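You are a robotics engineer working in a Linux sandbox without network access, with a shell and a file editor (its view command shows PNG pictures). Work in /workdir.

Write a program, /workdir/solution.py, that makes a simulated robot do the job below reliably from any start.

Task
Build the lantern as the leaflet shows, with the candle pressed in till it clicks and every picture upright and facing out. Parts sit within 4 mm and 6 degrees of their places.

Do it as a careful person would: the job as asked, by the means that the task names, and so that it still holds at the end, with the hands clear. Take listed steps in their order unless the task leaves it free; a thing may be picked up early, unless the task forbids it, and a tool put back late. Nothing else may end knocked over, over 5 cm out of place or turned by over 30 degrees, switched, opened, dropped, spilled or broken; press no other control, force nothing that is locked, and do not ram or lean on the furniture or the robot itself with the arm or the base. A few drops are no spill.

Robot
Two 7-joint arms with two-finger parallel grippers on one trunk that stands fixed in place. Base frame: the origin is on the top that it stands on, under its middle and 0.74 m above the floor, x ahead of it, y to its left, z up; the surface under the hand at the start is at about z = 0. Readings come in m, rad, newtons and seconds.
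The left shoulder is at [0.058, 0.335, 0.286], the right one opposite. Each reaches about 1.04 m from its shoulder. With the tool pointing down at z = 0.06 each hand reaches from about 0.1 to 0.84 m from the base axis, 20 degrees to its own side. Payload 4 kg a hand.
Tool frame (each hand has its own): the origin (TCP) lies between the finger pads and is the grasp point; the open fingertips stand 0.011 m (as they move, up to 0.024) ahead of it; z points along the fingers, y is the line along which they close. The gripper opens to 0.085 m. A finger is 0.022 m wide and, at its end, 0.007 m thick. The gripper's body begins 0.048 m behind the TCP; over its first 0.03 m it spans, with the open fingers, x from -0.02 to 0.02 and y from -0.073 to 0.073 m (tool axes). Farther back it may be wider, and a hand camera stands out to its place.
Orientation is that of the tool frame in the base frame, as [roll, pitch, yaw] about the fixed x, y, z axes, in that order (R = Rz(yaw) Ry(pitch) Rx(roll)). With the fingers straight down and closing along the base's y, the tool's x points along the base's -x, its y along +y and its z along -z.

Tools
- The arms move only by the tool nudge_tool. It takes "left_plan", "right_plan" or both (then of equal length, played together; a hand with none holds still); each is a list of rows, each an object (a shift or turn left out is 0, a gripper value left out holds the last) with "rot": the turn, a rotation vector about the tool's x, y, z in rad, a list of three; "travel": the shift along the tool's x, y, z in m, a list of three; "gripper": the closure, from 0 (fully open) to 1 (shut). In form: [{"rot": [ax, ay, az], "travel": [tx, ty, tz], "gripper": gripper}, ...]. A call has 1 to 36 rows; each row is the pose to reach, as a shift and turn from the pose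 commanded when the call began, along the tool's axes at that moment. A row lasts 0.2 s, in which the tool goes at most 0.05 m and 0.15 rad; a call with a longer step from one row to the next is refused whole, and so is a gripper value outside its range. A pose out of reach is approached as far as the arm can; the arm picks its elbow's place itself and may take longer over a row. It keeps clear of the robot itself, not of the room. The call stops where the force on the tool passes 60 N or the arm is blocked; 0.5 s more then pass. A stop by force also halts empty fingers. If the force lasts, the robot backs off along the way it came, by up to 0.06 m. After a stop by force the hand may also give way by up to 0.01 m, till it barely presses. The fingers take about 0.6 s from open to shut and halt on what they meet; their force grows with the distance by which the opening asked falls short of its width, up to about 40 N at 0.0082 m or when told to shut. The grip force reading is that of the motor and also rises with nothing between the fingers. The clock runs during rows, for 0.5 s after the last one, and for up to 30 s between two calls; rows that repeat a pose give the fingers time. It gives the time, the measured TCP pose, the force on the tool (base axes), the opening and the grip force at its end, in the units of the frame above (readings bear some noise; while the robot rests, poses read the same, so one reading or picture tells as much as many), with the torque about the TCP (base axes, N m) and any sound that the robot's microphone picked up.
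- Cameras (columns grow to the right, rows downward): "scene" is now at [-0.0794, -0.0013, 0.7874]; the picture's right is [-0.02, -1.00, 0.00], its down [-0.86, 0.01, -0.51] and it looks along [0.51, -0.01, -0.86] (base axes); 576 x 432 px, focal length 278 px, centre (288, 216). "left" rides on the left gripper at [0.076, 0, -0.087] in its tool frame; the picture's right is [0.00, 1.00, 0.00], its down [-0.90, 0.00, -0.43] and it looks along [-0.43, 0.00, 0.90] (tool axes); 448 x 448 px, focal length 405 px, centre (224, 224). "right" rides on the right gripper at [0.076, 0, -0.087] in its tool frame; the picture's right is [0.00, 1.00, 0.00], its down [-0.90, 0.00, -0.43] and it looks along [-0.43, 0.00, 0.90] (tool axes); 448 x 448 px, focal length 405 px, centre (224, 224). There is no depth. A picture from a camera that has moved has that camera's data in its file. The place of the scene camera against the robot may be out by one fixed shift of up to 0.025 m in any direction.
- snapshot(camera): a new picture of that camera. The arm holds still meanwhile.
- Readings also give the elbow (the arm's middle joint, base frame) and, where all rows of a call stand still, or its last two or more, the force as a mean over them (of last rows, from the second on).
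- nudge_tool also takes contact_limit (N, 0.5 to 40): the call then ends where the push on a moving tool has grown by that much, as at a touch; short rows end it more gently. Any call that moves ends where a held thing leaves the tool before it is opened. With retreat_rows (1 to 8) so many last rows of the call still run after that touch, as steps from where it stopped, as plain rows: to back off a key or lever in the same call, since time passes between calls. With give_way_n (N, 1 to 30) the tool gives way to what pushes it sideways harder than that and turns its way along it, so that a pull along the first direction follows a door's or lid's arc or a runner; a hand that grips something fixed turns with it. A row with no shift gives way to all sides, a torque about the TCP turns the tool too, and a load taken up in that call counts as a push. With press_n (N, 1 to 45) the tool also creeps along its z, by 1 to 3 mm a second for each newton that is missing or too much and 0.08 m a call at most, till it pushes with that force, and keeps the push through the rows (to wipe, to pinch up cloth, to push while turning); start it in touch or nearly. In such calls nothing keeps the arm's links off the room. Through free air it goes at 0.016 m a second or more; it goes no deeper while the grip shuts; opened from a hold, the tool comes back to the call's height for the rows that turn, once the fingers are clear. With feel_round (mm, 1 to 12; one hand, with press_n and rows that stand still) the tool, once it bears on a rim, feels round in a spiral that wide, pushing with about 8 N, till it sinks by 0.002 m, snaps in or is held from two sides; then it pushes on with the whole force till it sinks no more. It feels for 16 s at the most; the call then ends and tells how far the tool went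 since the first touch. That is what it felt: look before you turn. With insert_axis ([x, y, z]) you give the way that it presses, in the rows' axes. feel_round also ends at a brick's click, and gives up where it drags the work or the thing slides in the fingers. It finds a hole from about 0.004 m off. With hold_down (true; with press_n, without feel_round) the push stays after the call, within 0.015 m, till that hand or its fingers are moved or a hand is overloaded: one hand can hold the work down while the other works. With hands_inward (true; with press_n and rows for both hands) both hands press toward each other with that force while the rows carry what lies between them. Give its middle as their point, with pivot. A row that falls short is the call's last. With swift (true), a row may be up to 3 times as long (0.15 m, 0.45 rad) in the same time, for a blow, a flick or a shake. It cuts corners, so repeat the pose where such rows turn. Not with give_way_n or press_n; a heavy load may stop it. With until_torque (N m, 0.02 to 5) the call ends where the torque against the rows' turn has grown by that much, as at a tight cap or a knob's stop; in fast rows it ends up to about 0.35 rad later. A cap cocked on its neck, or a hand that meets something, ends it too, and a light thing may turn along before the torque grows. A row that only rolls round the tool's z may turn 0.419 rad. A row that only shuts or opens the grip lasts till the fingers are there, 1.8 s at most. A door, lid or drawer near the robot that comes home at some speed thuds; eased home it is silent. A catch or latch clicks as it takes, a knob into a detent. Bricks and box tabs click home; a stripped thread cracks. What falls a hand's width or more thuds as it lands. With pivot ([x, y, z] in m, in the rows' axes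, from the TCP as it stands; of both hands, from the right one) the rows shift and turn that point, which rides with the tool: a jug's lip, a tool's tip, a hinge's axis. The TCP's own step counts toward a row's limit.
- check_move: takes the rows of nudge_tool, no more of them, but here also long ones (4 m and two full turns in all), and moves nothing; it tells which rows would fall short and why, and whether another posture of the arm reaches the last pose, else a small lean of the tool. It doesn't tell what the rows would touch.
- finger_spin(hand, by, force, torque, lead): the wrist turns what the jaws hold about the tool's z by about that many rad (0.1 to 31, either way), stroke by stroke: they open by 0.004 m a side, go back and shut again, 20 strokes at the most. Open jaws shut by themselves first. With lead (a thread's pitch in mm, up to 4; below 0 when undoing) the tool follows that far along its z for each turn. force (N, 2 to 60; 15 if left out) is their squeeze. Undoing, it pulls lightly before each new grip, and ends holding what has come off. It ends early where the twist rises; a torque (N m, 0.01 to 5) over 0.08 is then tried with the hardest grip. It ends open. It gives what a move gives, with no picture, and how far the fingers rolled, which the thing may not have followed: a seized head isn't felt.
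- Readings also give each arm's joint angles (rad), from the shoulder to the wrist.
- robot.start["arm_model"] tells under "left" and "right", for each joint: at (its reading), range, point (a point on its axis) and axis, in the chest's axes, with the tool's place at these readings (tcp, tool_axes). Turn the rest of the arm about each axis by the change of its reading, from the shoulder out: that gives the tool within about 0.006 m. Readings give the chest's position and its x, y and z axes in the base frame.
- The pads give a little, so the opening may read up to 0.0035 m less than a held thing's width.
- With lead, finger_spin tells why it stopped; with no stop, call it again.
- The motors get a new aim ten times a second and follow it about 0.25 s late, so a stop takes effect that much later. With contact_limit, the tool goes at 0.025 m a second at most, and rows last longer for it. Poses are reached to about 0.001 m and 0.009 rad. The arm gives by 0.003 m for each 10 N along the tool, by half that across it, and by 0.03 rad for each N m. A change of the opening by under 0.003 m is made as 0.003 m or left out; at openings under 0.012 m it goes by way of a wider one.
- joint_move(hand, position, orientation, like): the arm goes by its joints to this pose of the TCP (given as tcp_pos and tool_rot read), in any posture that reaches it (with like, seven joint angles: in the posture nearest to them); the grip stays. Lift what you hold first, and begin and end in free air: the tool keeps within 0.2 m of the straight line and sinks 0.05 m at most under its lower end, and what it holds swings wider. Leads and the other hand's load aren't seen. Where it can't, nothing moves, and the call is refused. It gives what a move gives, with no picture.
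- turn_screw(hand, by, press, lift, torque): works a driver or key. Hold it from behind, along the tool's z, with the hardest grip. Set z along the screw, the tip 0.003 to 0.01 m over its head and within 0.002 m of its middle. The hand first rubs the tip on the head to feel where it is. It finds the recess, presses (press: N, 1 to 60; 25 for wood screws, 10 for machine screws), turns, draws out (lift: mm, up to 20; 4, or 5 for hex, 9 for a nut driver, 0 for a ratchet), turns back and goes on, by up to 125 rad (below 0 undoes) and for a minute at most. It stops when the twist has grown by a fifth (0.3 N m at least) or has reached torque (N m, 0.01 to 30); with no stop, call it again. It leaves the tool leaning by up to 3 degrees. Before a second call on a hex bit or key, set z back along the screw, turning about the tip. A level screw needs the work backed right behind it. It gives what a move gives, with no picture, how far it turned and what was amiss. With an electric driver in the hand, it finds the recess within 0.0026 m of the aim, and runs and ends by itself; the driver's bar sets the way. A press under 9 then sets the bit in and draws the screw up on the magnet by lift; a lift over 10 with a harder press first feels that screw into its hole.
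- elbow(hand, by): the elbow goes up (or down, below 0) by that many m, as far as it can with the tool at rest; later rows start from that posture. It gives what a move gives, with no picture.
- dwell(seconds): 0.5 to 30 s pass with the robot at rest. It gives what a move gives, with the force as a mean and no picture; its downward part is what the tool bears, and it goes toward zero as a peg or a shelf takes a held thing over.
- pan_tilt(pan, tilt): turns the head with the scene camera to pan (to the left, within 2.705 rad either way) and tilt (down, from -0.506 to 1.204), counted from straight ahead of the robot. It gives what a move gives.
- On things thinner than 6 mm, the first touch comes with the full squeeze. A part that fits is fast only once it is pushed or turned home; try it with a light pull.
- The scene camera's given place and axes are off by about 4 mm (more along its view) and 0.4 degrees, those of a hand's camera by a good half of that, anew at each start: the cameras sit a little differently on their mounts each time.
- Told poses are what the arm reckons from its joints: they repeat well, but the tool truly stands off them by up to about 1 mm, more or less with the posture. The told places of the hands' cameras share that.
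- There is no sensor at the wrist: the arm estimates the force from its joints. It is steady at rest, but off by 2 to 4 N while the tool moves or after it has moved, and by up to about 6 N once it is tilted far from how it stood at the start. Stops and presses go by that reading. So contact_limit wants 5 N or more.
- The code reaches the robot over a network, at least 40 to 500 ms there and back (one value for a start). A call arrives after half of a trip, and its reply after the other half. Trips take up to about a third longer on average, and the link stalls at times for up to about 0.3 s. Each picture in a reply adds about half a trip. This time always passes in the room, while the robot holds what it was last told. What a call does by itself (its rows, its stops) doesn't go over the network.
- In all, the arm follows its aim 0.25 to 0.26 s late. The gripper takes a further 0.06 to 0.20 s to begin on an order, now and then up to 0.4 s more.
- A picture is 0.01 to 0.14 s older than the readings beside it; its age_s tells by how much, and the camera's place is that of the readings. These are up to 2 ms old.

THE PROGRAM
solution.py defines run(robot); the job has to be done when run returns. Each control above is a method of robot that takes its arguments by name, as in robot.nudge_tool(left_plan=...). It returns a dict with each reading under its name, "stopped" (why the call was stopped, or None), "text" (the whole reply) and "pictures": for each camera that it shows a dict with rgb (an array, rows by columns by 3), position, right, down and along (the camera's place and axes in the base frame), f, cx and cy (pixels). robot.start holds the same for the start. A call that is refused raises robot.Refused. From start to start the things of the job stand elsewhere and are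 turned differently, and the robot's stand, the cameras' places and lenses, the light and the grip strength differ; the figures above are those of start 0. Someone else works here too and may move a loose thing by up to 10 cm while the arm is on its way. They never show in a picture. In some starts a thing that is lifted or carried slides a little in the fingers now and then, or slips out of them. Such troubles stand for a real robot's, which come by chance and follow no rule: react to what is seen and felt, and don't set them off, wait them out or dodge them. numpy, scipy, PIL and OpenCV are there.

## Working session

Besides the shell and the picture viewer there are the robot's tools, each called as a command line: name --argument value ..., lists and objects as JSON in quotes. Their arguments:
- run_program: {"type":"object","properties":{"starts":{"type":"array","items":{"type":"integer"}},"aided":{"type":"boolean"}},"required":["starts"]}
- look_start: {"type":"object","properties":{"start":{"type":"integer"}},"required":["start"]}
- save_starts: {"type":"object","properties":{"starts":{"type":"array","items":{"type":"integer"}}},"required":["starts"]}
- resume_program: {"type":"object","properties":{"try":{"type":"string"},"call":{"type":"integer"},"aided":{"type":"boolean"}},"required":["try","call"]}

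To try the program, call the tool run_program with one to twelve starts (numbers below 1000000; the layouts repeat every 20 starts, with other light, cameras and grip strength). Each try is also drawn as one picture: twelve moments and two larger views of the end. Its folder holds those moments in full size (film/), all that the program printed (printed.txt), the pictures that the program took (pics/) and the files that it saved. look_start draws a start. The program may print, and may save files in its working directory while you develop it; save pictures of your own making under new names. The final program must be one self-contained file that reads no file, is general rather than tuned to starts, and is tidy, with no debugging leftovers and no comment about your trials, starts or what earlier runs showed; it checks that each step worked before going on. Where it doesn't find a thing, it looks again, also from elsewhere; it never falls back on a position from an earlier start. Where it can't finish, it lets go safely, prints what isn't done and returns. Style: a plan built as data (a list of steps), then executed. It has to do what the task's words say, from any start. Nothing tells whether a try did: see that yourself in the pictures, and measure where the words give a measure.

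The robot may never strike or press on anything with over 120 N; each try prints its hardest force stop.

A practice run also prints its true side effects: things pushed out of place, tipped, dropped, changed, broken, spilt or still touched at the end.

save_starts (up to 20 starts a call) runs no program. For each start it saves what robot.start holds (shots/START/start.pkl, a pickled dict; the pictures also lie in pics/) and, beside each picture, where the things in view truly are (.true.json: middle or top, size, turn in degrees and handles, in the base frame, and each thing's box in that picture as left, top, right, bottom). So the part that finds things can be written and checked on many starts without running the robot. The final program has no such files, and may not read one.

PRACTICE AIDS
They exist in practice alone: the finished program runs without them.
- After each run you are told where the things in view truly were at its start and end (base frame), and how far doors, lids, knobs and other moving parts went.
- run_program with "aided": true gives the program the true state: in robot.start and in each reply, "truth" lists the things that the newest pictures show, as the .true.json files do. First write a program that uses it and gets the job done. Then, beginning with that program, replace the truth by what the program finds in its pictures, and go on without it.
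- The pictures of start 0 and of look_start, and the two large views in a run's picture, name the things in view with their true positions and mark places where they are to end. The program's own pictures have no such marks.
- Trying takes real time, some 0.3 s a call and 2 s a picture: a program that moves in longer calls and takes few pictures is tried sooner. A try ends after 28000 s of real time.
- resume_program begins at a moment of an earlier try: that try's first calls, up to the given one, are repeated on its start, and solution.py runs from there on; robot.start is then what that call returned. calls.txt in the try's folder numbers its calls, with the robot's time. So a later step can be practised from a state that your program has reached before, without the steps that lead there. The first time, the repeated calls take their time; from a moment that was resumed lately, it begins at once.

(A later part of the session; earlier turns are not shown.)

```bash
cd /workdir; ls; wc -l src/*; cat mk.sh; cat src/a_geom.py src/b_models.py
```

```text
__pycache__
dev
mk.sh
pics
runs
shots
solution.py
src
start0
tmp
  183 src/a_geom.py
  133 src/b_models.py
  233 src/c_vision.py
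  209 src/d_arm.py
  693 src/e_job.py
 1451 total
#!/bin/sh
cd /workdir; cat src/[a-e]_*.py "$@" > solution.py; python -m py_compile solution.py && wc -l solution.py
"""Builds the picture lantern from its kit, in the order of the leaflet.

Parts are found by their colour and measured by laying their shapes on the edges in the hand
cameras' pictures. Each step of PLAN takes one part, sets it in and checks that it sits.
"""
import itertools
from dataclasses import dataclass
from functools import lru_cache

import cv2
import numpy as np
from scipy.spatial import ConvexHull
from scipy.spatial.transform import Rotation

PI = np.pi
MM = 0.001
QUARTERS = (0.0, PI / 2, PI, -PI / 2)


class Mishap(Exception):
    """A step went wrong in a way that a fresh look may mend."""


class Stuck(Exception):
    """The job cannot go on."""


# ---------------------------------------------------------------- poses (4 x 4 matrices)

def shift(x=0.0, y=0.0, z=0.0):
    T = np.eye(4)
    T[:3, 3] = x, y, z
    return T


def turn(x=0.0, y=0.0, z=0.0):
    T = np.eye(4)
    T[:3, :3] = cv2.Rodrigues(np.array([x, y, z], float))[0]
    return T


def twist(v):
    return shift(*v[:3]) @ turn(*v[3:])


def apply(T, points):
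    return points @ T[:3, :3].T + T[:3, 3]


def rotvec(T):
    return Rotation.from_matrix(T[:3, :3]).as_rotvec()


def placed(T, position):
    """The orientation of T at another position."""
    return shift(*(position - T[:3, 3])) @ T


def raised(T, height):
    """T, lifted to that height if it is lower."""
    return shift(z=max(0.0, height - T[2, 3])) @ T


def norm(v):
    return np.linalg.norm(v, axis=-1)


def wrap(angle, period=2 * PI):
    return (angle + period / 2) % period - period / 2


def lean(tool):
    """The angle by which a tool points away from straight down."""
    return np.arccos(np.clip(-tool[2, 2], -1, 1))


def heading(tool):
    """The turn of a tool about the vertical."""
    return np.arctan2(-tool[1, 0] - tool[0, 1], tool[1, 1] - tool[0, 0])


inv = np.linalg.inv
DOWN = turn(y=PI)


# ---------------------------------------------------------------- shapes (given in mm)

def slab(x0, x1, y0, y1, z):
    return [(x0, y0, z), (x1, y0, z), (x1, y1, z), (x0, y1, z)]


def square(half, z, x=0.0, y=0.0):
    return slab(x - half, x + half, y - half, y + half, z)


def circle(radius, z):
    return [(radius * np.cos(a), radius * np.sin(a), z) for a in np.arange(24) * PI / 12]


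def box(x0, x1, y0, y1, z0, z1):
    return slab(x0, x1, y0, y1, z0) + slab(x0, x1, y0, y1, z1)


def lathe(*profile):
    return [point for radius, z in profile for point in circle(radius, z)]


def fourfold(points):
    return [apply(turn(z=a), np.array(points, float)) for a in QUARTERS]


def along(a, b, spacing):
    """Evenly spaced points between a and b."""
    count = max(1, int(norm(b - a) / spacing))
    return a + np.outer(np.arange(count) + 0.5, b - a) / count


class Shape:
    """A union of convex solids. Pictures show the edges of the sharp ones, and the lines."""

    def __init__(self, sharp=(), plain=(), lines=(), spacing=2.0):
        self.corners = [np.array(solid, float) * MM for solid in (*sharp, *plain)]
        self.planes, edges, skin = [], [], []
        for number, corners in enumerate(self.corners):
            hull = ConvexHull(corners)
            self.planes.append(np.unique(hull.equations.round(7), axis=0))
            for i, neighbours in enumerate(hull.neighbors):
                for j in neighbours[neighbours > i]:
                    n1, n2 = hull.equations[i, :3], hull.equations[j, :3]
                    a, b = corners[np.intersect1d(hull.simplices[i], hull.simplices[j])]
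                    if n1 @ n2 < 0.9999:
                        skin += [a, b, *along(a, b, max(5 * MM, norm(b - a) / 20))]
                        if number < len(sharp):
                            edges.append((a, b, n1, n2 if n1 @ n2 > 0.8 else -n1))
        for line in lines:
            ring = np.array(line, float) * MM
            edges += [(a, b, (0, 0, 1), (0, 0, -1)) for a, b in zip(ring, np.roll(ring, 1, 0))]
        rows = []
        for a, b, n1, n2 in edges:
            points = along(a, b, spacing * MM)
            rows += [(point, (b - a) / len(points), n1, n2) for point in points]
        self.points, self.runs, self.left, self.right = np.array(rows).reshape(-1, 4, 3).transpose(1, 0, 2)
        self.skin = np.unique(skin, axis=0)
        self.middle = (self.skin.min(0) + self.skin.max(0)) / 2
        self.radius = norm(self.skin - self.middle).max()

    def hides(self, eye, points):
        """Which sight lines from the eye to the points pass through the shape."""
        hidden = np.zeros(len(points), bool)
        for planes in self.planes:
            out = planes[:, :3] @ eye + planes[:, 3] + 0.02 * MM
            rate = (points - eye) @ planes[:, :3].T
            cross = -out / np.where(np.abs(rate) < 1e-12, 1e-12, rate)
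            enter = np.where(rate <= -1e-12, cross, 0.0).max(1)
            leave = np.where(rate <= -1e-12, 1.0, cross).min(1)
            hidden |= enter < np.minimum(leave, 1.0)
        return hidden

    def distance(self, points):
        """A lower bound of each point's distance from the shape, below 0 inside it."""
        return np.min([(points @ planes[:, :3].T + planes[:, 3]).max(1) for planes in self.planes], axis=0)


@dataclass(eq=False)
class Thing:
    """A shape at a pose in the base frame."""
    shape: Shape
    pose: np.ndarray
    colour: str = ""

    @property
    def middle(self):
        return apply(self.pose, self.shape.middle)

    def gap(self, others):
        """About the least distance to any of the others."""
        least = 0.1
        for other in others:
            if norm(self.middle - other.middle) - self.shape.radius - other.shape.radius < least:
                M = inv(other.pose) @ self.pose
                least = min(least, other.shape.distance(apply(M, self.shape.skin)).min(),
                            self.shape.distance(apply(inv(M), other.shape.skin)).min())
        return least


# ---------------------------------------------------------------- the kit and the gripper

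BOARD_TOP = 0.008
HOLE = 42
GROUND = Thing(Shape(plain=[box(-1000, 1000, -1000, 1000, -100, 0)]), np.eye(4))
BOARD = Shape(plain=[box(-150, 150, -380, 380, 0, 8)], lines=[slab(-150, 150, -380, 380, 8)], spacing=8)
TRUNK = Thing(Shape(plain=[lathe((95, 0), (95, 850))]
                    + [np.add(lathe((65, 0), (65, 360)), (58, y, 0)) for y in (-335, 335)]), np.eye(4))
LEAFLET_ZONE = Shape(plain=[slab(160, 450, -400, 400, 0) + slab(295, 450, -400, 400, 280)])
BASE = Shape(plain=[square(57.4, 0) + square(57.4, 24) + square(56, 26), lathe((14.9, 26), (14.9, 34))],
             lines=[square(57.6, 25), circle(15, 34), *fourfold(square(5.5, 26, HOLE, HOLE))])
POST = Shape([*fourfold(slab(1.8, 8, 1.8, 8, 18) + slab(1.8, 8, 1.8, 8, 103.5) + slab(3.2, 7.3, 3.2, 7.3, 107.4)),
              square(5, 0) + square(5.4, 18), square(4, 18) + square(4, 107.4)])
PANEL = Shape([box(-1.5, 1.5, -37.5, 37.5, 0, 88)], spacing=1.5)
CANDLE = Shape([lathe((19, 8), (19, 27.8), (17.8, 29)), lathe((10.5, 0), (10.5, 8)),
                lathe((3.2, 29), (6, 35), (4, 44.5), (1, 52))])
ROOF = Shape([square(61, 11) + square(9.5, 41)], spacing=3,
             plain=[*fourfold(box(53, 56, -56, 56, 0, 11)), lathe((9, 41), (9, 58)),
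                    lathe((10.8, 58), (10.3, 61), (3, 67))])


def draw_motif():
    """The ink of a panel's picture (two trees, a house, the moon), by z and y + 40 in mm."""
    ink = np.zeros((88, 80), np.float32)
    for outline in ([(-19, 63), (-28, 20), (-10, 20)], [(-6, 52), (-11, 22), (-1, 22)],
                    [(15, 42), (4, 31), (6, 16), (25, 16), (27, 31)], [(19, 75), (22, 68), (17, 61), (20, 68)]):
        cv2.fillPoly(ink, [np.int32(outline) + [40, 0]], 1.0)
    return cv2.GaussianBlur(ink, (0, 0), 1.5)


MOTIF = draw_motif()


def fingertip(opening):
    """How far the fingertips stand ahead of the TCP."""
    return 0.057 * np.sqrt(1 - ((opening / 2 - 0.005) / 0.057) ** 2) - 0.033


@lru_cache(maxsize=None)
def finger_shape(opening):
    """The fingers in the tool frame at an opening in mm."""
    w, tip = opening / 2, fingertip(opening * MM) / MM
    pad = box(-11, 11, w, w + 7.5, tip - 38, tip)
    link = slab(-14, 14, w + 6, w + 11, tip - 18) + slab(-14, 14, w + 1, w + 19, tip - 44)
    knuckle = slab(-20, 20, w + 1, w + 19, tip - 44) + slab(-20, 20, 5, 70, -80)
    return Shape(plain=[np.array(solid) * [1, side, 1] for solid in (pad, link, knuckle) for side in (1, -1)])


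def fingers(tool, opening):
    return Thing(finger_shape(round(opening / MM)), tool)


PALM = Shape(plain=[box(-20, 20, -45, 45, -80, -48), lathe((51, -300), (51, -80)), box(40, 98, -26, 26, -127, -76)])


def hand(tool, opening):
    """The fingers, and the gripper's body with the wrist and the camera."""
    return [fingers(tool, opening), Thing(PALM, tool)]


def gap(things, others):
    return min(thing.gap(others) for thing in things)


@dataclass(eq=False)
class Grip:
    """A way to hold a part: the tool's pose on it, and the fingers' opening on it and on the way."""
    pose: np.ndarray
    width: float
    opening: float
    cost: float


def grips(pivots, reach, width, opening, headings, tilts, cost=0.0):
    """Grips that tilt about a pivot in the part, which lies that far ahead of the TCP; lengths in mm."""
    return [Grip(turn(z=h) @ shift(*np.multiply(pivot, MM)) @ DOWN @ turn(y=t) @ shift(z=-reach * MM),
                 width * MM, opening * MM, cost)
            for pivot in pivots for h in headings for t in sorted({*tilts, *(-t for t in tilts)})]


def mirrored(*places):
    """Pivots at these distances to either side and heights."""
    return sorted({(side * x, 0, z) for x, z in places for side in (1, -1)})


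@dataclass(eq=False)
class Kind:
    """A kind of part. Its frame stands at its foot, z up; a panel's picture faces its x."""
    name: str
    shape: Shape
    colour: str
    count: int
    turns: tuple        # turns about z that leave it as good as before
    grips: list
    lead: float         # length of the guided way into its seat
    depth: float        # how far past its seat the hand aims; below 0 it slides the rest by itself
    push: float         # force that sets it in
    crown: float        # height of the face that the fingertips may press on
    holder: Shape = None


SLIGHT = (0.0, 0.12, 0.25, 0.4)
ALL_ROUND = SLIGHT + tuple(np.arange(2, 10.5) * PI / 10)
ENDS, FACES, TWELFTHS = (0.0, PI), (PI / 2, -PI / 2), tuple(np.arange(12) * PI / 6)
PANEL_RIM = mirrored((0, 74), (14, 74), (26, 76), (26, 60), (26, 44), (26, 28), (26, 12), (0, 14))
KINDS = {kind.name: kind for kind in (
    Kind("base", BASE, "brown", 1, QUARTERS, [], 0, 0, 0, 0),
    Kind("roof", ROOF, "brown", 1, QUARTERS,
         grips([(0, 0, 59)], 6, 21.6, 50, QUARTERS, SLIGHT + (0.6, 0.8))
         + grips([(0, 0, 59)], 6, 21.6, 36, TWELFTHS, SLIGHT + (0.6, 0.8), 1)
         + [grip for y, z, reach, tilt in ((54.5, 9.5, 24, PI), (54.5, 5.5, 24, PI - 0.4))
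            for grip in grips([(0, y, z)], reach, 3, 14, QUARTERS, (tilt,), 5 - z / 2)
            for grip in (grip, Grip(grip.pose @ turn(z=PI), grip.width, grip.opening, grip.cost))],
         0.008, 0.007, 10, 0.067),
    Kind("post", POST, "brown", 4, QUARTERS,
         grips([(0, 0, 90)], 4, 16, 34, QUARTERS, SLIGHT)
         + [grip for z in (90, 75, 50, 40, 28) for reach in (16, 23) for grip in
            grips([(0, 0, z)], reach, 16, 27, QUARTERS, ALL_ROUND + (0.8,), 0.5 + abs(z - 50) / 100 + reach / 100)],
         0.018, 0.007, 12, 0.1075, Shape(plain=[square(9.5, 0) + square(9.5, 17.9)])),
    Kind("panel", PANEL, "white", 4, (0.0,),
         grips([(0, 0, 74)], 4, 3, 25, FACES, SLIGHT)
         + [grip for reach in (6, 20) for grip in grips(PANEL_RIM, reach, 3, 15, FACES, ALL_ROUND, 1 + reach / 20)]
         + [grip for z in (44, 32, 56, 20, 68, 12) for reach, tilt in ((6, 0), (10.7, 0), (13.4, 0.25), (16.3, 0.5))
            for grip in grips([(0, 0, z)], reach, 75, 84, ENDS, (PI / 2 - tilt, PI / 2 + tilt),
                              1 + abs(z - 44) / 40 + reach / 10)],
         0.090, -0.020, 12, 0.088, Shape(plain=[box(-4.5, 4.5, -41, 41, 0, 12)])),
    Kind("candle", CANDLE, "white", 1, tuple(np.arange(8) * PI / 4),
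         grips([(0, 0, 19)], 10, 38, 66, QUARTERS, SLIGHT)
         + grips([(0, 0, 18)], 12, 38, 50, TWELFTHS, ALL_ROUND, 0.5),
         0.008, 0.012, 25, 0.029, Shape(plain=[lathe((15, 0), (15, 7))])),
)}
```

```bash
cd /workdir; cat src/d_arm.py
```

```text
# ---------------------------------------------------------------- moving

TRAVEL = 0.26
PARKS = {"left": (0.38, 0.26, 0.30), "right": (0.30, -0.58, 0.30)}
EYE, GAZE = np.array([0.076, 0.0, -0.087]), np.array([-0.43, 0.0, 0.903])


class Link:
    """The line to the robot; it keeps the last readings and what has been heard."""

    def __init__(self, robot):
        self.robot, self.readings, self.clicked = robot, robot.start, False

    def call(self, control, tries=1, **arguments):
        try:
            reply = getattr(self.robot, control)(**arguments)
        except self.robot.Refused as refusal:
            if tries > 1:
                return self.call(control, tries - 1, **arguments)
            raise Mishap(f"{control} was refused: {refusal}") from refusal
        if "left_tcp_pos" in reply:
            self.readings = reply
        heard = [line for line in reply["text"].splitlines() if line.startswith("heard")]
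        self.clicked |= any("snap" in line or "click" in line for line in heard)
        return reply


class Arm:
    """One arm with its gripper and camera."""

    def __init__(self, link, name):
        self.link, self.name, self.side = link, name, 1 if name == "left" else -1
        start = link.robot.start
        model = {key: np.array(start["arm_model"][name][key], float)
                 for key in ("at", "range", "point", "axis", "tcp", "tool_axes")}
        chest = shift(*start["chest position"]) @ turn(*rotvec(np.array(start["chest axes"]).T))
        self.rest, self.limits = model["at"], model["range"]
        self.points = apply(chest, model["point"])
        self.axes = model["axis"] @ chest[:3, :3].T / norm(model["axis"])[:, None]
        self.rest_tool = chest @ shift(*model["tcp"]) @ turn(*rotvec(model["tool_axes"].T))
        self.aim = self.tool            # the pose last commanded
        self.mount = np.eye(4)          # the camera's true pose against its told one
        self.held = self.grasp = None   # the part in the hand, and its pose in the tool frame
        self.held_width = 0.0
        self.pickup = None              # where the tool took it, if it stood upright there

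    @property
    def tool(self):
        readings = self.link.readings
        angles = Rotation.from_euler("xyz", readings[self.name + "_tool_rot"])
        return shift(*readings[self.name + "_tcp_pos"]) @ turn(*angles.as_rotvec())

    @property
    def opening(self):
        return float(np.clip(self.link.readings[self.name + "_grip_width"], 0, 0.085))

    @property
    def hand(self):
        return hand(self.tool, self.opening)

    def forward(self, angles):
        """The tool's pose and the joints' points and axes at these joint angles."""
        T, points, axes = np.eye(4), [], []
        for point, axis, angle in zip(self.points, self.axes, angles - self.rest):
            points.append(apply(T, point))
            axes.append(T[:3, :3] @ axis)
            T = T @ shift(*point) @ turn(*axis * angle) @ shift(*-point)
        return T @ self.rest_tool, np.array(points), np.array(axes)

    def swing(self, T):
        """The first and last joint's angles for a tool pose, with the elbow up."""
        x, y, _ = T[:3, 3] - 0.31 * T[:3, 2] - self.points[0]
        first = np.arctan2(-self.side * y, x)
        return first, wrap(PI - self.side * heading(T) - first)

    def posture(self, T):
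        """Joint angles that reach a pose with the elbow up and not far out, or None."""
        first, last = self.swing(T)
        angles = np.array([first, 0.5, 0.0, 1.7, 0.0, 0.9, last])
        for _ in range(40):
            tool, points, axes = self.forward(angles)
            error = np.r_[T[:3, 3] - tool[:3, 3], 0.3 * rotvec(T @ inv(tool)), -0.05 * angles[2]]
            if norm(error) < 2e-4:
                inside = (angles > self.limits[:, 0] + 0.04) & (angles < self.limits[:, 1] - 0.04)
                tucked = self.side * (points[3, 1] - points[0, 1]) < (0.08 if self.side > 0 else 0.3)
                return angles if inside.all() and abs(angles[6]) < 2.8 and tucked else None
            slopes = np.vstack([np.cross(axes, tool[:3, 3] - points).T, 0.3 * axes.T, 0.05 * np.eye(7)[2]])
            step = np.linalg.solve(slopes.T @ slopes + 1e-5 * np.eye(7), slopes.T @ error)
            angles = angles + step * min(1.0, 0.4 / np.abs(step).max())
        return None

    def reaches(self, *poses):
        return all(self.posture(T) is not None for T in poses)

    def route(self, start, goal, step):
        """Poses on the straight way to a goal, turning the way round that the wrist allows."""
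        spin = self.side * (sum(self.swing(start)) - sum(self.swing(goal)))
        tip = Rotation.align_vectors([goal[:3, 2]], [start[:3, 2]])[0].as_rotvec()
        roll = wrap(rotvec(inv(turn(*tip) @ start) @ goal)[2] + spin) - spin
        way = goal[:3, 3] - start[:3, 3]
        count = int(max(norm(way) / step, (abs(roll) + norm(tip)) / 0.13)) + 1
        return [placed(turn(*s * tip) @ start @ turn(z=s * roll), start[:3, 3] + s * way)
                for s in np.arange(1, count + 1) / count]

    def send(self, poses, **options):
        """Play poses as rows. Tells why the tool did not get to the last one, if it did not."""
        moves = [inv(self.aim) @ T for T in poses]
        rows = [{"travel": move[:3, 3].tolist(), "rot": rotvec(move).tolist()} for move in moves]
        stopped = self.link.call("nudge_tool", **{self.name + "_plan": rows}, **options)["stopped"]
        miss = inv(self.tool) @ poses[-1]
        if not stopped and (norm(miss[:3, 3]) > 0.02 or norm(rotvec(miss)) > 0.08):
            stopped = "out of reach"
        self.aim = self.tool if stopped else poses[-1]
        self.check_hold()
        return stopped

    def glide(self, goal, step=0.03):
        """Go to a pose in a straight line."""
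        poses = self.route(self.aim, goal, step)
        for i in range(0, len(poses), 18):
            stopped = self.send(poses[i:i + 18])
            if stopped:
                raise Mishap(f"the {self.name} arm fell short: {stopped}")

    def slide(self, way, step=0.03):
        """Shift the tool along the base's axes."""
        self.glide(shift(*way) @ self.aim, step)

    def feel(self, way, force):
        """Shift the tool slowly till it pushes with that force. Tells whether it came to that."""
        start, way = self.aim, np.array(way, float)
        count = min(36, int(norm(way) / 0.004) + 1)
        stopped = self.send([shift(*way * i / count) @ start for i in range(1, count + 1)], contact_limit=force)
        if stopped:
            self.aim = shift(*way * (way @ (self.tool - start)[:3, 3]) / (way @ way)) @ start
        return bool(stopped)

    @property
    def safe_height(self):
        return TRAVEL + 0.06 * bool(self.held)

    def rise(self):
        """Lift the hand to the height of travel, or as near it as the arm gets."""
        if self.aim[2, 3] < self.safe_height - 0.02:
            stopped = self.send(self.route(self.aim, raised(self.aim, self.safe_height), 0.03))
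            if stopped and self.aim[2, 3] < 0.2:
                raise Mishap(f"the {self.name} arm could not rise: {stopped}")

    def jump(self, T):
        """Go to above a pose, high over everything: by the joints, or else in a straight line."""
        T = next((raised(T, z) for z in (self.safe_height, TRAVEL) if self.reaches(raised(T, z))), None)
        if T is None:
            raise Mishap(f"the {self.name} arm cannot reach there")
        self.rise()
        try:
            stopped = self.link.call("joint_move", tries=2, hand=self.name, position=T[:3, 3].tolist(),
                                     orientation=Rotation.from_matrix(T[:3, :3]).as_euler("xyz").tolist(),
                                     like=self.posture(T).tolist())["stopped"]
        except Mishap:
            return self.glide(T)
        self.aim = self.tool if stopped else T
        self.check_hold()
        if stopped:
            raise Mishap(f"the {self.name} arm was stopped: {stopped}")

    def park(self):
        home = shift(*PARKS[self.name]) @ turn(z=self.side * PI / 2) @ DOWN
        if norm((self.tool - home)[:3, 3]) > 0.03:
            self.jump(home)

    def set_opening(self, opening):
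        self.link.call("nudge_tool", **{self.name + "_plan": [{"gripper": float(1 - min(opening / 0.085, 1))}]})

    def check_hold(self):
        """Keep the held part's pose up to date, and notice when it has gone."""
        part = self.held
        if part:
            part.pose = self.tool @ self.grasp
            if self.opening < 0.5 * self.held_width:
                self.held, part.lost = None, True
                raise Mishap(f"the {part.kind.name} slipped out of the {self.name} hand")

    def look(self):
        return View(self.link.call("snapshot", camera=self.name)["pictures"][self.name], self)

    def vantages(self, point, distance, count, obstacles, like=DOWN):
        """Up to count poses, spread round a point, from which the camera looks at it. The tool points like that."""
        poses = [placed(like, point) @ turn(z=a) @ shift(*-EYE - distance * GAZE) for a in TWELFTHS]
        poses = [T for T in poses if self.reaches(T, raised(T, TRAVEL)) and gap(hand(T, 0.085), obstacles) > 0.015]
        poses.sort(key=lambda T: -sum(self.swing(T)))
        return [poses[i] for i in sorted({int((k + 0.5) * len(poses) / count) for k in range(count)})] if poses else []

    def look_from(self, poses):
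        """Pictures, with the fingers wide open, from those of the poses that the arm gets to."""
        views, near = [], False
        for T in poses:
            try:
                if not near:
                    self.jump(T)
                if self.opening < 0.08:
                    self.set_opening(0.085)
                self.glide(T, step=0.04)
                views.append(self.look())
                near = True
            except Mishap:
                near = False
        return views
```

```bash
cd /workdir; sed -n 1,350p src/e_job.py
```

```text
# ---------------------------------------------------------------- the job

@dataclass(eq=False)
class Part(Thing):
    """A part of the kit, as far as it is known."""
    kind: Kind = None
    lost: bool = False
    oriented: bool = True       # false for a panel whose picture has not been seen
    tries: tuple = ()           # the arms and tool poses with which it has been reached for


@dataclass
class Step:
    """Set a part of a kind into its seat, which is given in the frame of the lantern's base."""
    name: str
    kind: str
    seat: np.ndarray


@dataclass
class Choice:
    """Which arm takes a part by which grip, and the seat turned to suit it; none if it is to be passed on."""
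    arm: Arm
    grip: Grip
    seat: np.ndarray


def corner(x, y):
    return shift(x * HOLE * MM, y * HOLE * MM, 0.008)


def wall(facing):
    return turn(z=facing) @ shift(HOLE * MM, 0, 0.026)


PLAN = [
    Step("candle", "candle", shift(z=0.027)),
    Step("front right post", "post", corner(-1, -1)),
    Step("back right post", "post", corner(1, -1)),
    Step("front left post", "post", corner(-1, 1)),
    Step("back left post", "post", corner(1, 1)),
    Step("back panel", "panel", wall(0)),
    Step("left panel", "panel", wall(PI / 2)),
    Step("right panel", "panel", wall(-PI / 2)),
    Step("front panel", "panel", wall(PI)),
    Step("roof", "roof", shift(z=0.108)),
]

ATTEMPTS = 8
HOVER = 0.02
APPROACH = 0.055
WRIST = np.array([0.0, 0.0, -0.31])
GOOD_FIT = 0.4
TRIAL_OFFSETS = [(0, 0), (0, 0), (1.5, 0), (-1.5, 0), (0, 1.5), (0, -1.5)]
PASSING_COST = 6


def level(T, period):
    """A standing thing's pose, flat on the board and turned as little as its symmetry allows."""
    return shift(T[0, 3], T[1, 3], BOARD_TOP) @ turn(z=wrap(np.arctan2(T[1, 0], T[0, 0]), period))


def likenesses(kind, standing):
    """Changes of pose that a part's outline hardly shows."""
    about = shift(*kind.shape.middle)
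    spins = [turn(z=a) for a in np.arange(4) * PI / 8] if kind.name == "post" else [np.eye(4)]
    tip = {"post": PI, "candle": PI, "panel": PI / 2}.get(kind.name)
    tips = [np.eye(4)] + ([about @ turn(x=tip) @ inv(about)] if tip and not standing else [])
    return [a @ b for a in tips for b in spins]


def refine(kind, guess, views, others, standing):
    """The share of its edges found and the pose of a part, fitted from a guess."""
    tilt = 0.03 if kind.name == "panel" else 0.003
    spread = [0.004, 0.004, 1e-5, tilt, tilt, 0.1] if standing else [0.004] * 3 + [0.1] * 3
    fits = []
    for pose in (guess @ likeness for likeness in likenesses(kind, standing)):
        for reaches in ((6, 4, 3), (3, 2)):
            hiding = others + ([Thing(kind.holder, pose)] if standing and kind.holder else [])
            frame = pose if standing else pose @ shift(*kind.shape.middle)
            move, share = fit([Thing(kind.shape, pose)], views, hiding, frame, spread, reaches)
            pose = move @ pose
        fits.append((share, pose))
    return max(fits, key=lambda entry: entry[0])


def polish(shape, pose, views, others):
    """The share of edges found and the pose of the best fit, from a pose and from just beside it."""
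    fits = []
    for offset in np.vstack([np.zeros(3), np.eye(3), -np.eye(3)]) * 0.004:
        guess = Thing(shape, pose @ shift(*offset))
        move, share = fit([guess], views, others, shift(*guess.middle), [0.003] * 3 + [0.05] * 3, (8, 5, 3, 2, 2))
        fits.append((share, move @ guess.pose))
    return max(fits, key=lambda entry: entry[0])


def recognise(kind, views, others, spots, standing, count=1, least=GOOD_FIT):
    """Up to count poses of parts of that kind near the spots, the best fitting first."""
    def near(T, poses):
        return [P for P in poses if norm(apply(T, kind.shape.middle) - apply(P, kind.shape.middle)) < 0.03]

    tried, fits, poses = [], [], []
    for guess in search(kind, views, others, spots, standing) if views else []:
        rivals, marks = near(guess, tried), apply(guess, kind.shape.skin)
        if (len(tried) < count + 5 and len(rivals) < 4
                and not near(guess, [pose for share, pose in fits if share > (0.6 if standing else 0.8)])
                and all(kind.shape.distance(apply(inv(T), marks)).max() > 0.004 for T in rivals)):
            tried.append(guess)
            fits.append(refine(kind, guess, views, others, standing))
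    for share, pose in sorted(fits, key=lambda entry: -entry[0]):
        if share > least and not near(pose, poses):
            poses.append(pose)
    return poses[:count]


class Builder:
    """Knows where everything is, and carries out the steps."""

    def __init__(self, robot):
        self.link = Link(robot)
        self.arms = [Arm(self.link, "right"), Arm(self.link, "left")]
        self.board = self.base = None
        self.fixtures, self.loose, self.built = [], [], []

    # ------------------------------------------------------------ what stands where

    def things(self, *without):
        every = [self.base, *self.built, *self.loose, *self.fixtures]
        return [t for t in every if t and t not in without and not getattr(t, "lost", False)]

    def other(self, arm):
        return self.arms[1 - self.arms.index(arm)]

    def scenery(self, arm, *without):
        """What may hide a part from this arm's camera."""
        return self.things(*without) + self.other(arm).hand

    def obstacles(self, arm, *without):
        """What this arm has to keep away from, but for the ground."""
        giver = self.other(arm).hand if self.other(arm).held else []
        return self.things(*without) + giver + [TRUNK, Thing(LEAFLET_ZONE, self.board.pose)]

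    def look_round(self, point, distance, count=3, arm=None):
        """Pictures of a point from several sides, by the given arm or else the better placed one."""
        arms = [arm] if arm else sorted(self.arms, key=lambda a: -a.side * (point[1] + 0.1))
        options = [(a, a.vantages(point, distance, count, self.obstacles(a))) for a in arms]
        arm, poses = max(options, key=lambda option: len(option[1]))
        if not self.other(arm).held:
            self.other(arm).park()
        return arm.look_from(poses)

    def spots(self, centre, radius, depth=0.0, margin=0.0):
        """Points round a centre that lie over the board, or within a margin of it but short of the leaflet."""
        spots = grid(centre, radius, depth)
        x, y, z = apply(inv(self.board.pose), spots).T
        return spots[(x > -0.14 - margin) & (x < min(0.14 + margin, 0.18)) & (np.abs(y) < 0.37 + margin) & (z > 0)]

    def find_board(self):
        """The kit board and the likely places of the lantern's base, from the head camera."""
        for pan, tilt in ((0.0, 1.05), (0.4, 0.95), (-0.4, 0.95), (0.0, 0.75)):
            self.link.call("pan_tilt", pan=pan, tilt=tilt)
            view = View(self.link.call("snapshot", camera="scene")["pictures"]["scene"])
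            green = cv2.morphologyEx(np.uint8(view.colours["green"]), cv2.MORPH_OPEN, np.ones((3, 3)))
            for outline in cv2.findContours(green, cv2.RETR_EXTERNAL, cv2.CHAIN_APPROX_NONE)[0]:
                rim = np.float32(view.ground(outline[:, 0], BOARD_TOP)[:, :2])
                centre, (length, width), angle = cv2.minAreaRect(rim)
                if abs(min(length, width) - 0.30) < 0.06 and abs(max(length, width) - 0.76) < 0.12:
                    yaw = wrap(np.radians(angle) + PI / 2 * (length > width), PI)
                    self.board = Thing(BOARD, shift(*centre) @ turn(z=yaw))
                    guesses = search(KINDS["base"], [view], [], self.spots(self.board.middle, 0.4), True)
                    return [T[:3, 3] for T in guesses] + [self.board.middle]
        raise Stuck("the kit board is not in sight")

    def find_base(self, guesses):
        """Look at the likely places till the base is there."""
        seen = []
        for guess in guesses:
            if all(norm(guess - place) > 0.06 for place in seen):
                seen.append(guess)
                views = self.look_round(guess, 0.32, 1, self.arms[0])
                for pose in recognise(KINDS["base"], views, [], self.spots(guess, 0.12), True, 2, 0.3):
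                    if shows_holes(pose, views[0]):
                        return Thing(BASE, level(pose, PI / 2), "brown")
        raise Mishap("the lantern's base is not in sight")

    def calibrate(self, arm):
        """Find how a hand camera sits on its mount, from pictures of the base. Gives those of the kit."""
        near = self.look_round(apply(self.base.pose, np.array([0, 0, 0.026])), 0.24, 4, arm)
        far = self.look_round(apply(self.board.pose, np.array([0, 0.2 * arm.side, 0.03])), 0.45, 3, arm)
        frame = self.base.pose

        def to_camera(x, view):
            return inv(view.told @ twist(x[:6])) @ frame @ twist(x[6:]) @ inv(frame)

        spread = [0.003] * 3 + [0.005] * 3 + [0.01, 0.01, 0.0002, 0.0005, 0.0005, 0.05]
        x, share = adjust([self.base], near + far, [], to_camera, spread, (16, 10, 6, 4, 3, 2, 2))
        if share < 0.6 or len(near) < 3:
            raise Mishap("the base was not where it had been")
        arm.mount, self.base.pose = twist(x[:6]), level(frame @ twist(x[6:]), PI / 2)
        return far

    def find_parts(self, kind, views):
        """Take down the parts of a kind that stand on the board and are not known yet."""
        missing = kind.count - sum(part.kind is kind for part in self.loose)
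        spots = self.spots(self.board.middle, 0.4)
        for pose in recognise(kind, views, self.things(), spots, True, missing, 0.5) if missing else []:
            if Thing(kind.shape, pose).gap(self.things()) > 0:
                self.fixtures += [Thing(kind.holder, level(pose, 2 * PI))] if kind.holder else []
                self.loose.append(Part(kind.shape, pose, kind.colour, kind))
                self.note(self.loose[-1], pose, views)

    def survey(self):
        """Find the board, the base and every part."""
        for arm in self.arms:
            arm.park()
        self.base, self.fixtures, self.loose = None, [], []
        self.base = self.find_base(self.find_board())
        views = [view for arm in self.arms for view in self.calibrate(arm)]
        spread = [0.02, 0.02, 0.0005, 0.001, 0.001, 0.03]
        move, share = fit([self.board], views, [], self.board.pose, spread, (40, 20, 10, 5, 3))
        if share > GOOD_FIT:
            self.board.pose = move @ self.board.pose
        kinds = list(KINDS.values())[1:]
        for y in (None, 0.25, -0.25, 0.0):
            if len(self.loose) < len(PLAN):
                views = views if y is None else self.look_round(apply(self.board.pose, np.array([0, y, 0.03])), 0.4, 4)
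                for kind in kinds:
                    self.find_parts(kind, views)
        for kind in kinds:
            missing = kind.count - sum(part.kind is kind for part in self.loose)
            self.loose += [Part(kind.shape, self.board.pose, kind.colour, kind, lost=True) for _ in range(missing)]
        return True

    def note(self, part, pose, views):
        """Take down a part's pose; for a panel, also which way its picture stands."""
        if part.kind.name == "panel":
            upright = read_picture(pose, views, self.things(part))
            part.oriented = upright is not None
            pose = upright if part.oriented else pose
        if part.kind.name == "candle":
            lying = abs(pose[2, 2]) < 0.95
            pose = pose @ turn(z=np.arctan2(pose[2, 1], pose[2, 0]) if lying else np.arctan2(pose[0, 1], pose[0, 0]))
        part.pose, part.lost = pose, False

    def find_again(self, part):
        """Look for a part round its last known place, then all over the table."""
        sweep = [apply(self.board.pose, np.array([x, y, 0])) for x in (0, -0.15) for y in (0, -0.3, 0.3)]
        for place in [part.middle * [1, 1, 0], *sweep]:
            views = self.look_round(place + [0, 0, 0.02], 0.45)
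            self.follow_base(views)
            others = self.things(part)
            for margin in (0.02, 0.3):
                spots = self.spots(place + [0, 0, 0.079], 0.25, 0.075, margin)
                for guess in recognise(part.kind, views, others, spots, False, 2, 0.3):
                    middle = apply(guess, part.shape.middle)
                    close = self.look_round(middle, 0.28)
                    for pose in recognise(part.kind, close, others, grid(middle, 0.03, 0.03), False, 1, 0.55):
                        pose = polish(part.shape, pose, close, others)[1]
                        found = Thing(part.shape, pose)
                        if abs(found.gap([*others, self.board, GROUND])) < 0.008:
                            return self.note(part, pose, close + views)
        raise Mishap(f"the {part.kind.name} is nowhere in sight")

    def follow_base(self, views, *hiding):
        """Measure the base, with all that is built on it, anew. Tells whether the pictures show it."""
        lantern = [self.base, *self.built]
        others = self.things(*lantern, *hiding) + list(hiding)
        frame = level(self.base.pose, 2 * PI)
        move, share = fit(lantern, views, others, frame, [0.002, 0.002, 0.0003, 0.001, 0.001, 0.015], (8, 5, 3, 2, 2))
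        if share >= GOOD_FIT:
            self.move_lantern(level(move @ frame, 2 * PI))
        return share >= GOOD_FIT

    def find_lantern(self, arm):
        """Look for the base with this arm, when it is no longer where it stood."""
        old = self.base.pose
        others = self.things(self.base, *self.built)
        for place in (self.base.middle, *(apply(self.board.pose, np.array([0, y, 0.02])) for y in (-0.2, 0.2))):
            self.other(arm).park()
            views = self.look_round(place, 0.42, 3, arm)
            for pose in recognise(KINDS["base"], views, others, self.spots(place, 0.2), True, 2, 0.3):
                self.move_lantern(old @ level(inv(old) @ pose, PI / 2) @ shift(z=-BOARD_TOP))
                if self.follow_base(views):
                    return arm.park()
            self.move_lantern(old)
        raise Mishap("the lantern's base is no longer in sight")

    def move_lantern(self, pose):
        move = pose @ inv(self.base.pose)
        for thing in (self.base, *self.built):
            thing.pose = move @ thing.pose

    # ------------------------------------------------------------ choosing how to take a part

    def is_clear(self, arm, part, tool, opening, margin):
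        """Whether the hand has room at a pose; its fingertips may just bear on the ground."""
        (tips, palm), ground, obstacles = hand(tool, opening), [self.board, GROUND], self.obstacles(arm, part)
        return tips.gap(ground) > -2.2 * MM and tips.gap(obstacles) > margin and palm.gap(obstacles + ground) > margin

    def can_take(self, arm, part, grip, tight):
        """Whether an arm can get a grip on a part and lift it, with room to spare unless it may be tight."""
        tool, margin, lift = part.pose @ grip.pose, (0.7 if tight else 4) * MM, 0.22 if tight else 0.28
        way = [tool @ shift(z=-back) for back in (0, 0.015, 0.035, APPROACH, 2 * APPROACH)]
        return (all(self.is_clear(arm, part, T, grip.opening, margin) for T in way)
                and self.is_clear(arm, part, tool, grip.width, 0.0)
                and gap(hand(tool, grip.opening), [part]) > 0.5 * MM
                and arm.reaches(tool, way[-1], raised(way[-1], TRAVEL), raised(tool, lift)))

    def seating(self, arm, part, step, grip):
        """The step's seat, turned so that an arm can set the part in from a grip, or None."""
        def cost(seat):
            tool = self.base.pose @ seat @ grip.pose
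            return 0.2 * abs(arm.swing(tool)[1]) - 10 * tool[:3, 0] @ (self.base.middle - tool[:3, 3])

        for seat in sorted((step.seat @ turn(z=angle) for angle in part.kind.turns), key=cost):
            tool = self.base.pose @ shift(z=max(0.0, -part.kind.depth)) @ seat @ grip.pose
            if self.is_clear(arm, part, tool, grip.opening, 2.5 * MM) and arm.reaches(tool, raised(tool, TRAVEL)):
                return seat
        return None

    def offers(self, giver, giving, taking):
        """Poses in the air for a part that two tools hold at these poses, so that each leans to its own side."""
        half = np.arccos(np.clip(giving[:3, 2] @ taking[:3, 2], -1, 1)) / 2
        aim = np.array([0, -giver.side * np.sin(half), -np.cos(half)])
        R = Rotation.align_vectors([aim, aim * [1, -1, 1], [0, 0, 1]],
                                   [giving[:3, 2], taking[:3, 2], giving[:3, 0]], [1, 1, 0.01])[0]
        sides = sorted(self.base.middle[1] + np.array([-0.14, 0.14]), key=lambda y: abs(y + 0.07))
        for point in [(0.38, sides[0], 0.22), (0.40, -0.05, 0.28)]:
            for yaw, pitch in itertools.product((0, 0.35, -0.35), repeat=2):
                yield shift(*point) @ turn(z=yaw) @ turn(y=pitch) @ turn(*R.as_rotvec()) @ shift(*-giving[:3, 3])

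    def meeting(self, giver, part, step, giving, width):
        """Where an arm with its tool at that pose on a part can offer it, and how the other takes it; or None."""
        taker = self.other(giver)
        leaving = [thing for wider, back in ((0, 0), (0.012, 0), (0.012, 0.03))
                   for thing in hand(giving @ shift(z=-back), min(width + wider, 0.085))]
        tops = sorted((g for g in part.kind.grips if lean(g.pose) < 0.45), key=lambda g: g.cost + 3 * lean(g.pose))
        free = (g for g in tops[:150] if all(gap(hand(g.pose @ shift(z=-back), g.opening), leaving) > 3 * MM
                                             for back in (0, 0.03, APPROACH)))
        for grip in itertools.islice(free, 4):
            seat = self.seating(taker, part, step, grip)
            for pose in self.offers(giver, giving, grip.pose) if seat is not None else ():
                if all(arm.reaches(T, T @ shift(z=-0.12), raised(T, TRAVEL)) and self.is_clear(arm, part, T, 0.085, 0.02)
                       for arm, T in ((giver, pose @ giving), (taker, pose @ grip.pose))):
                    return pose, Choice(taker, grip, seat)
        return None

    def choose(self, part, step):
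```

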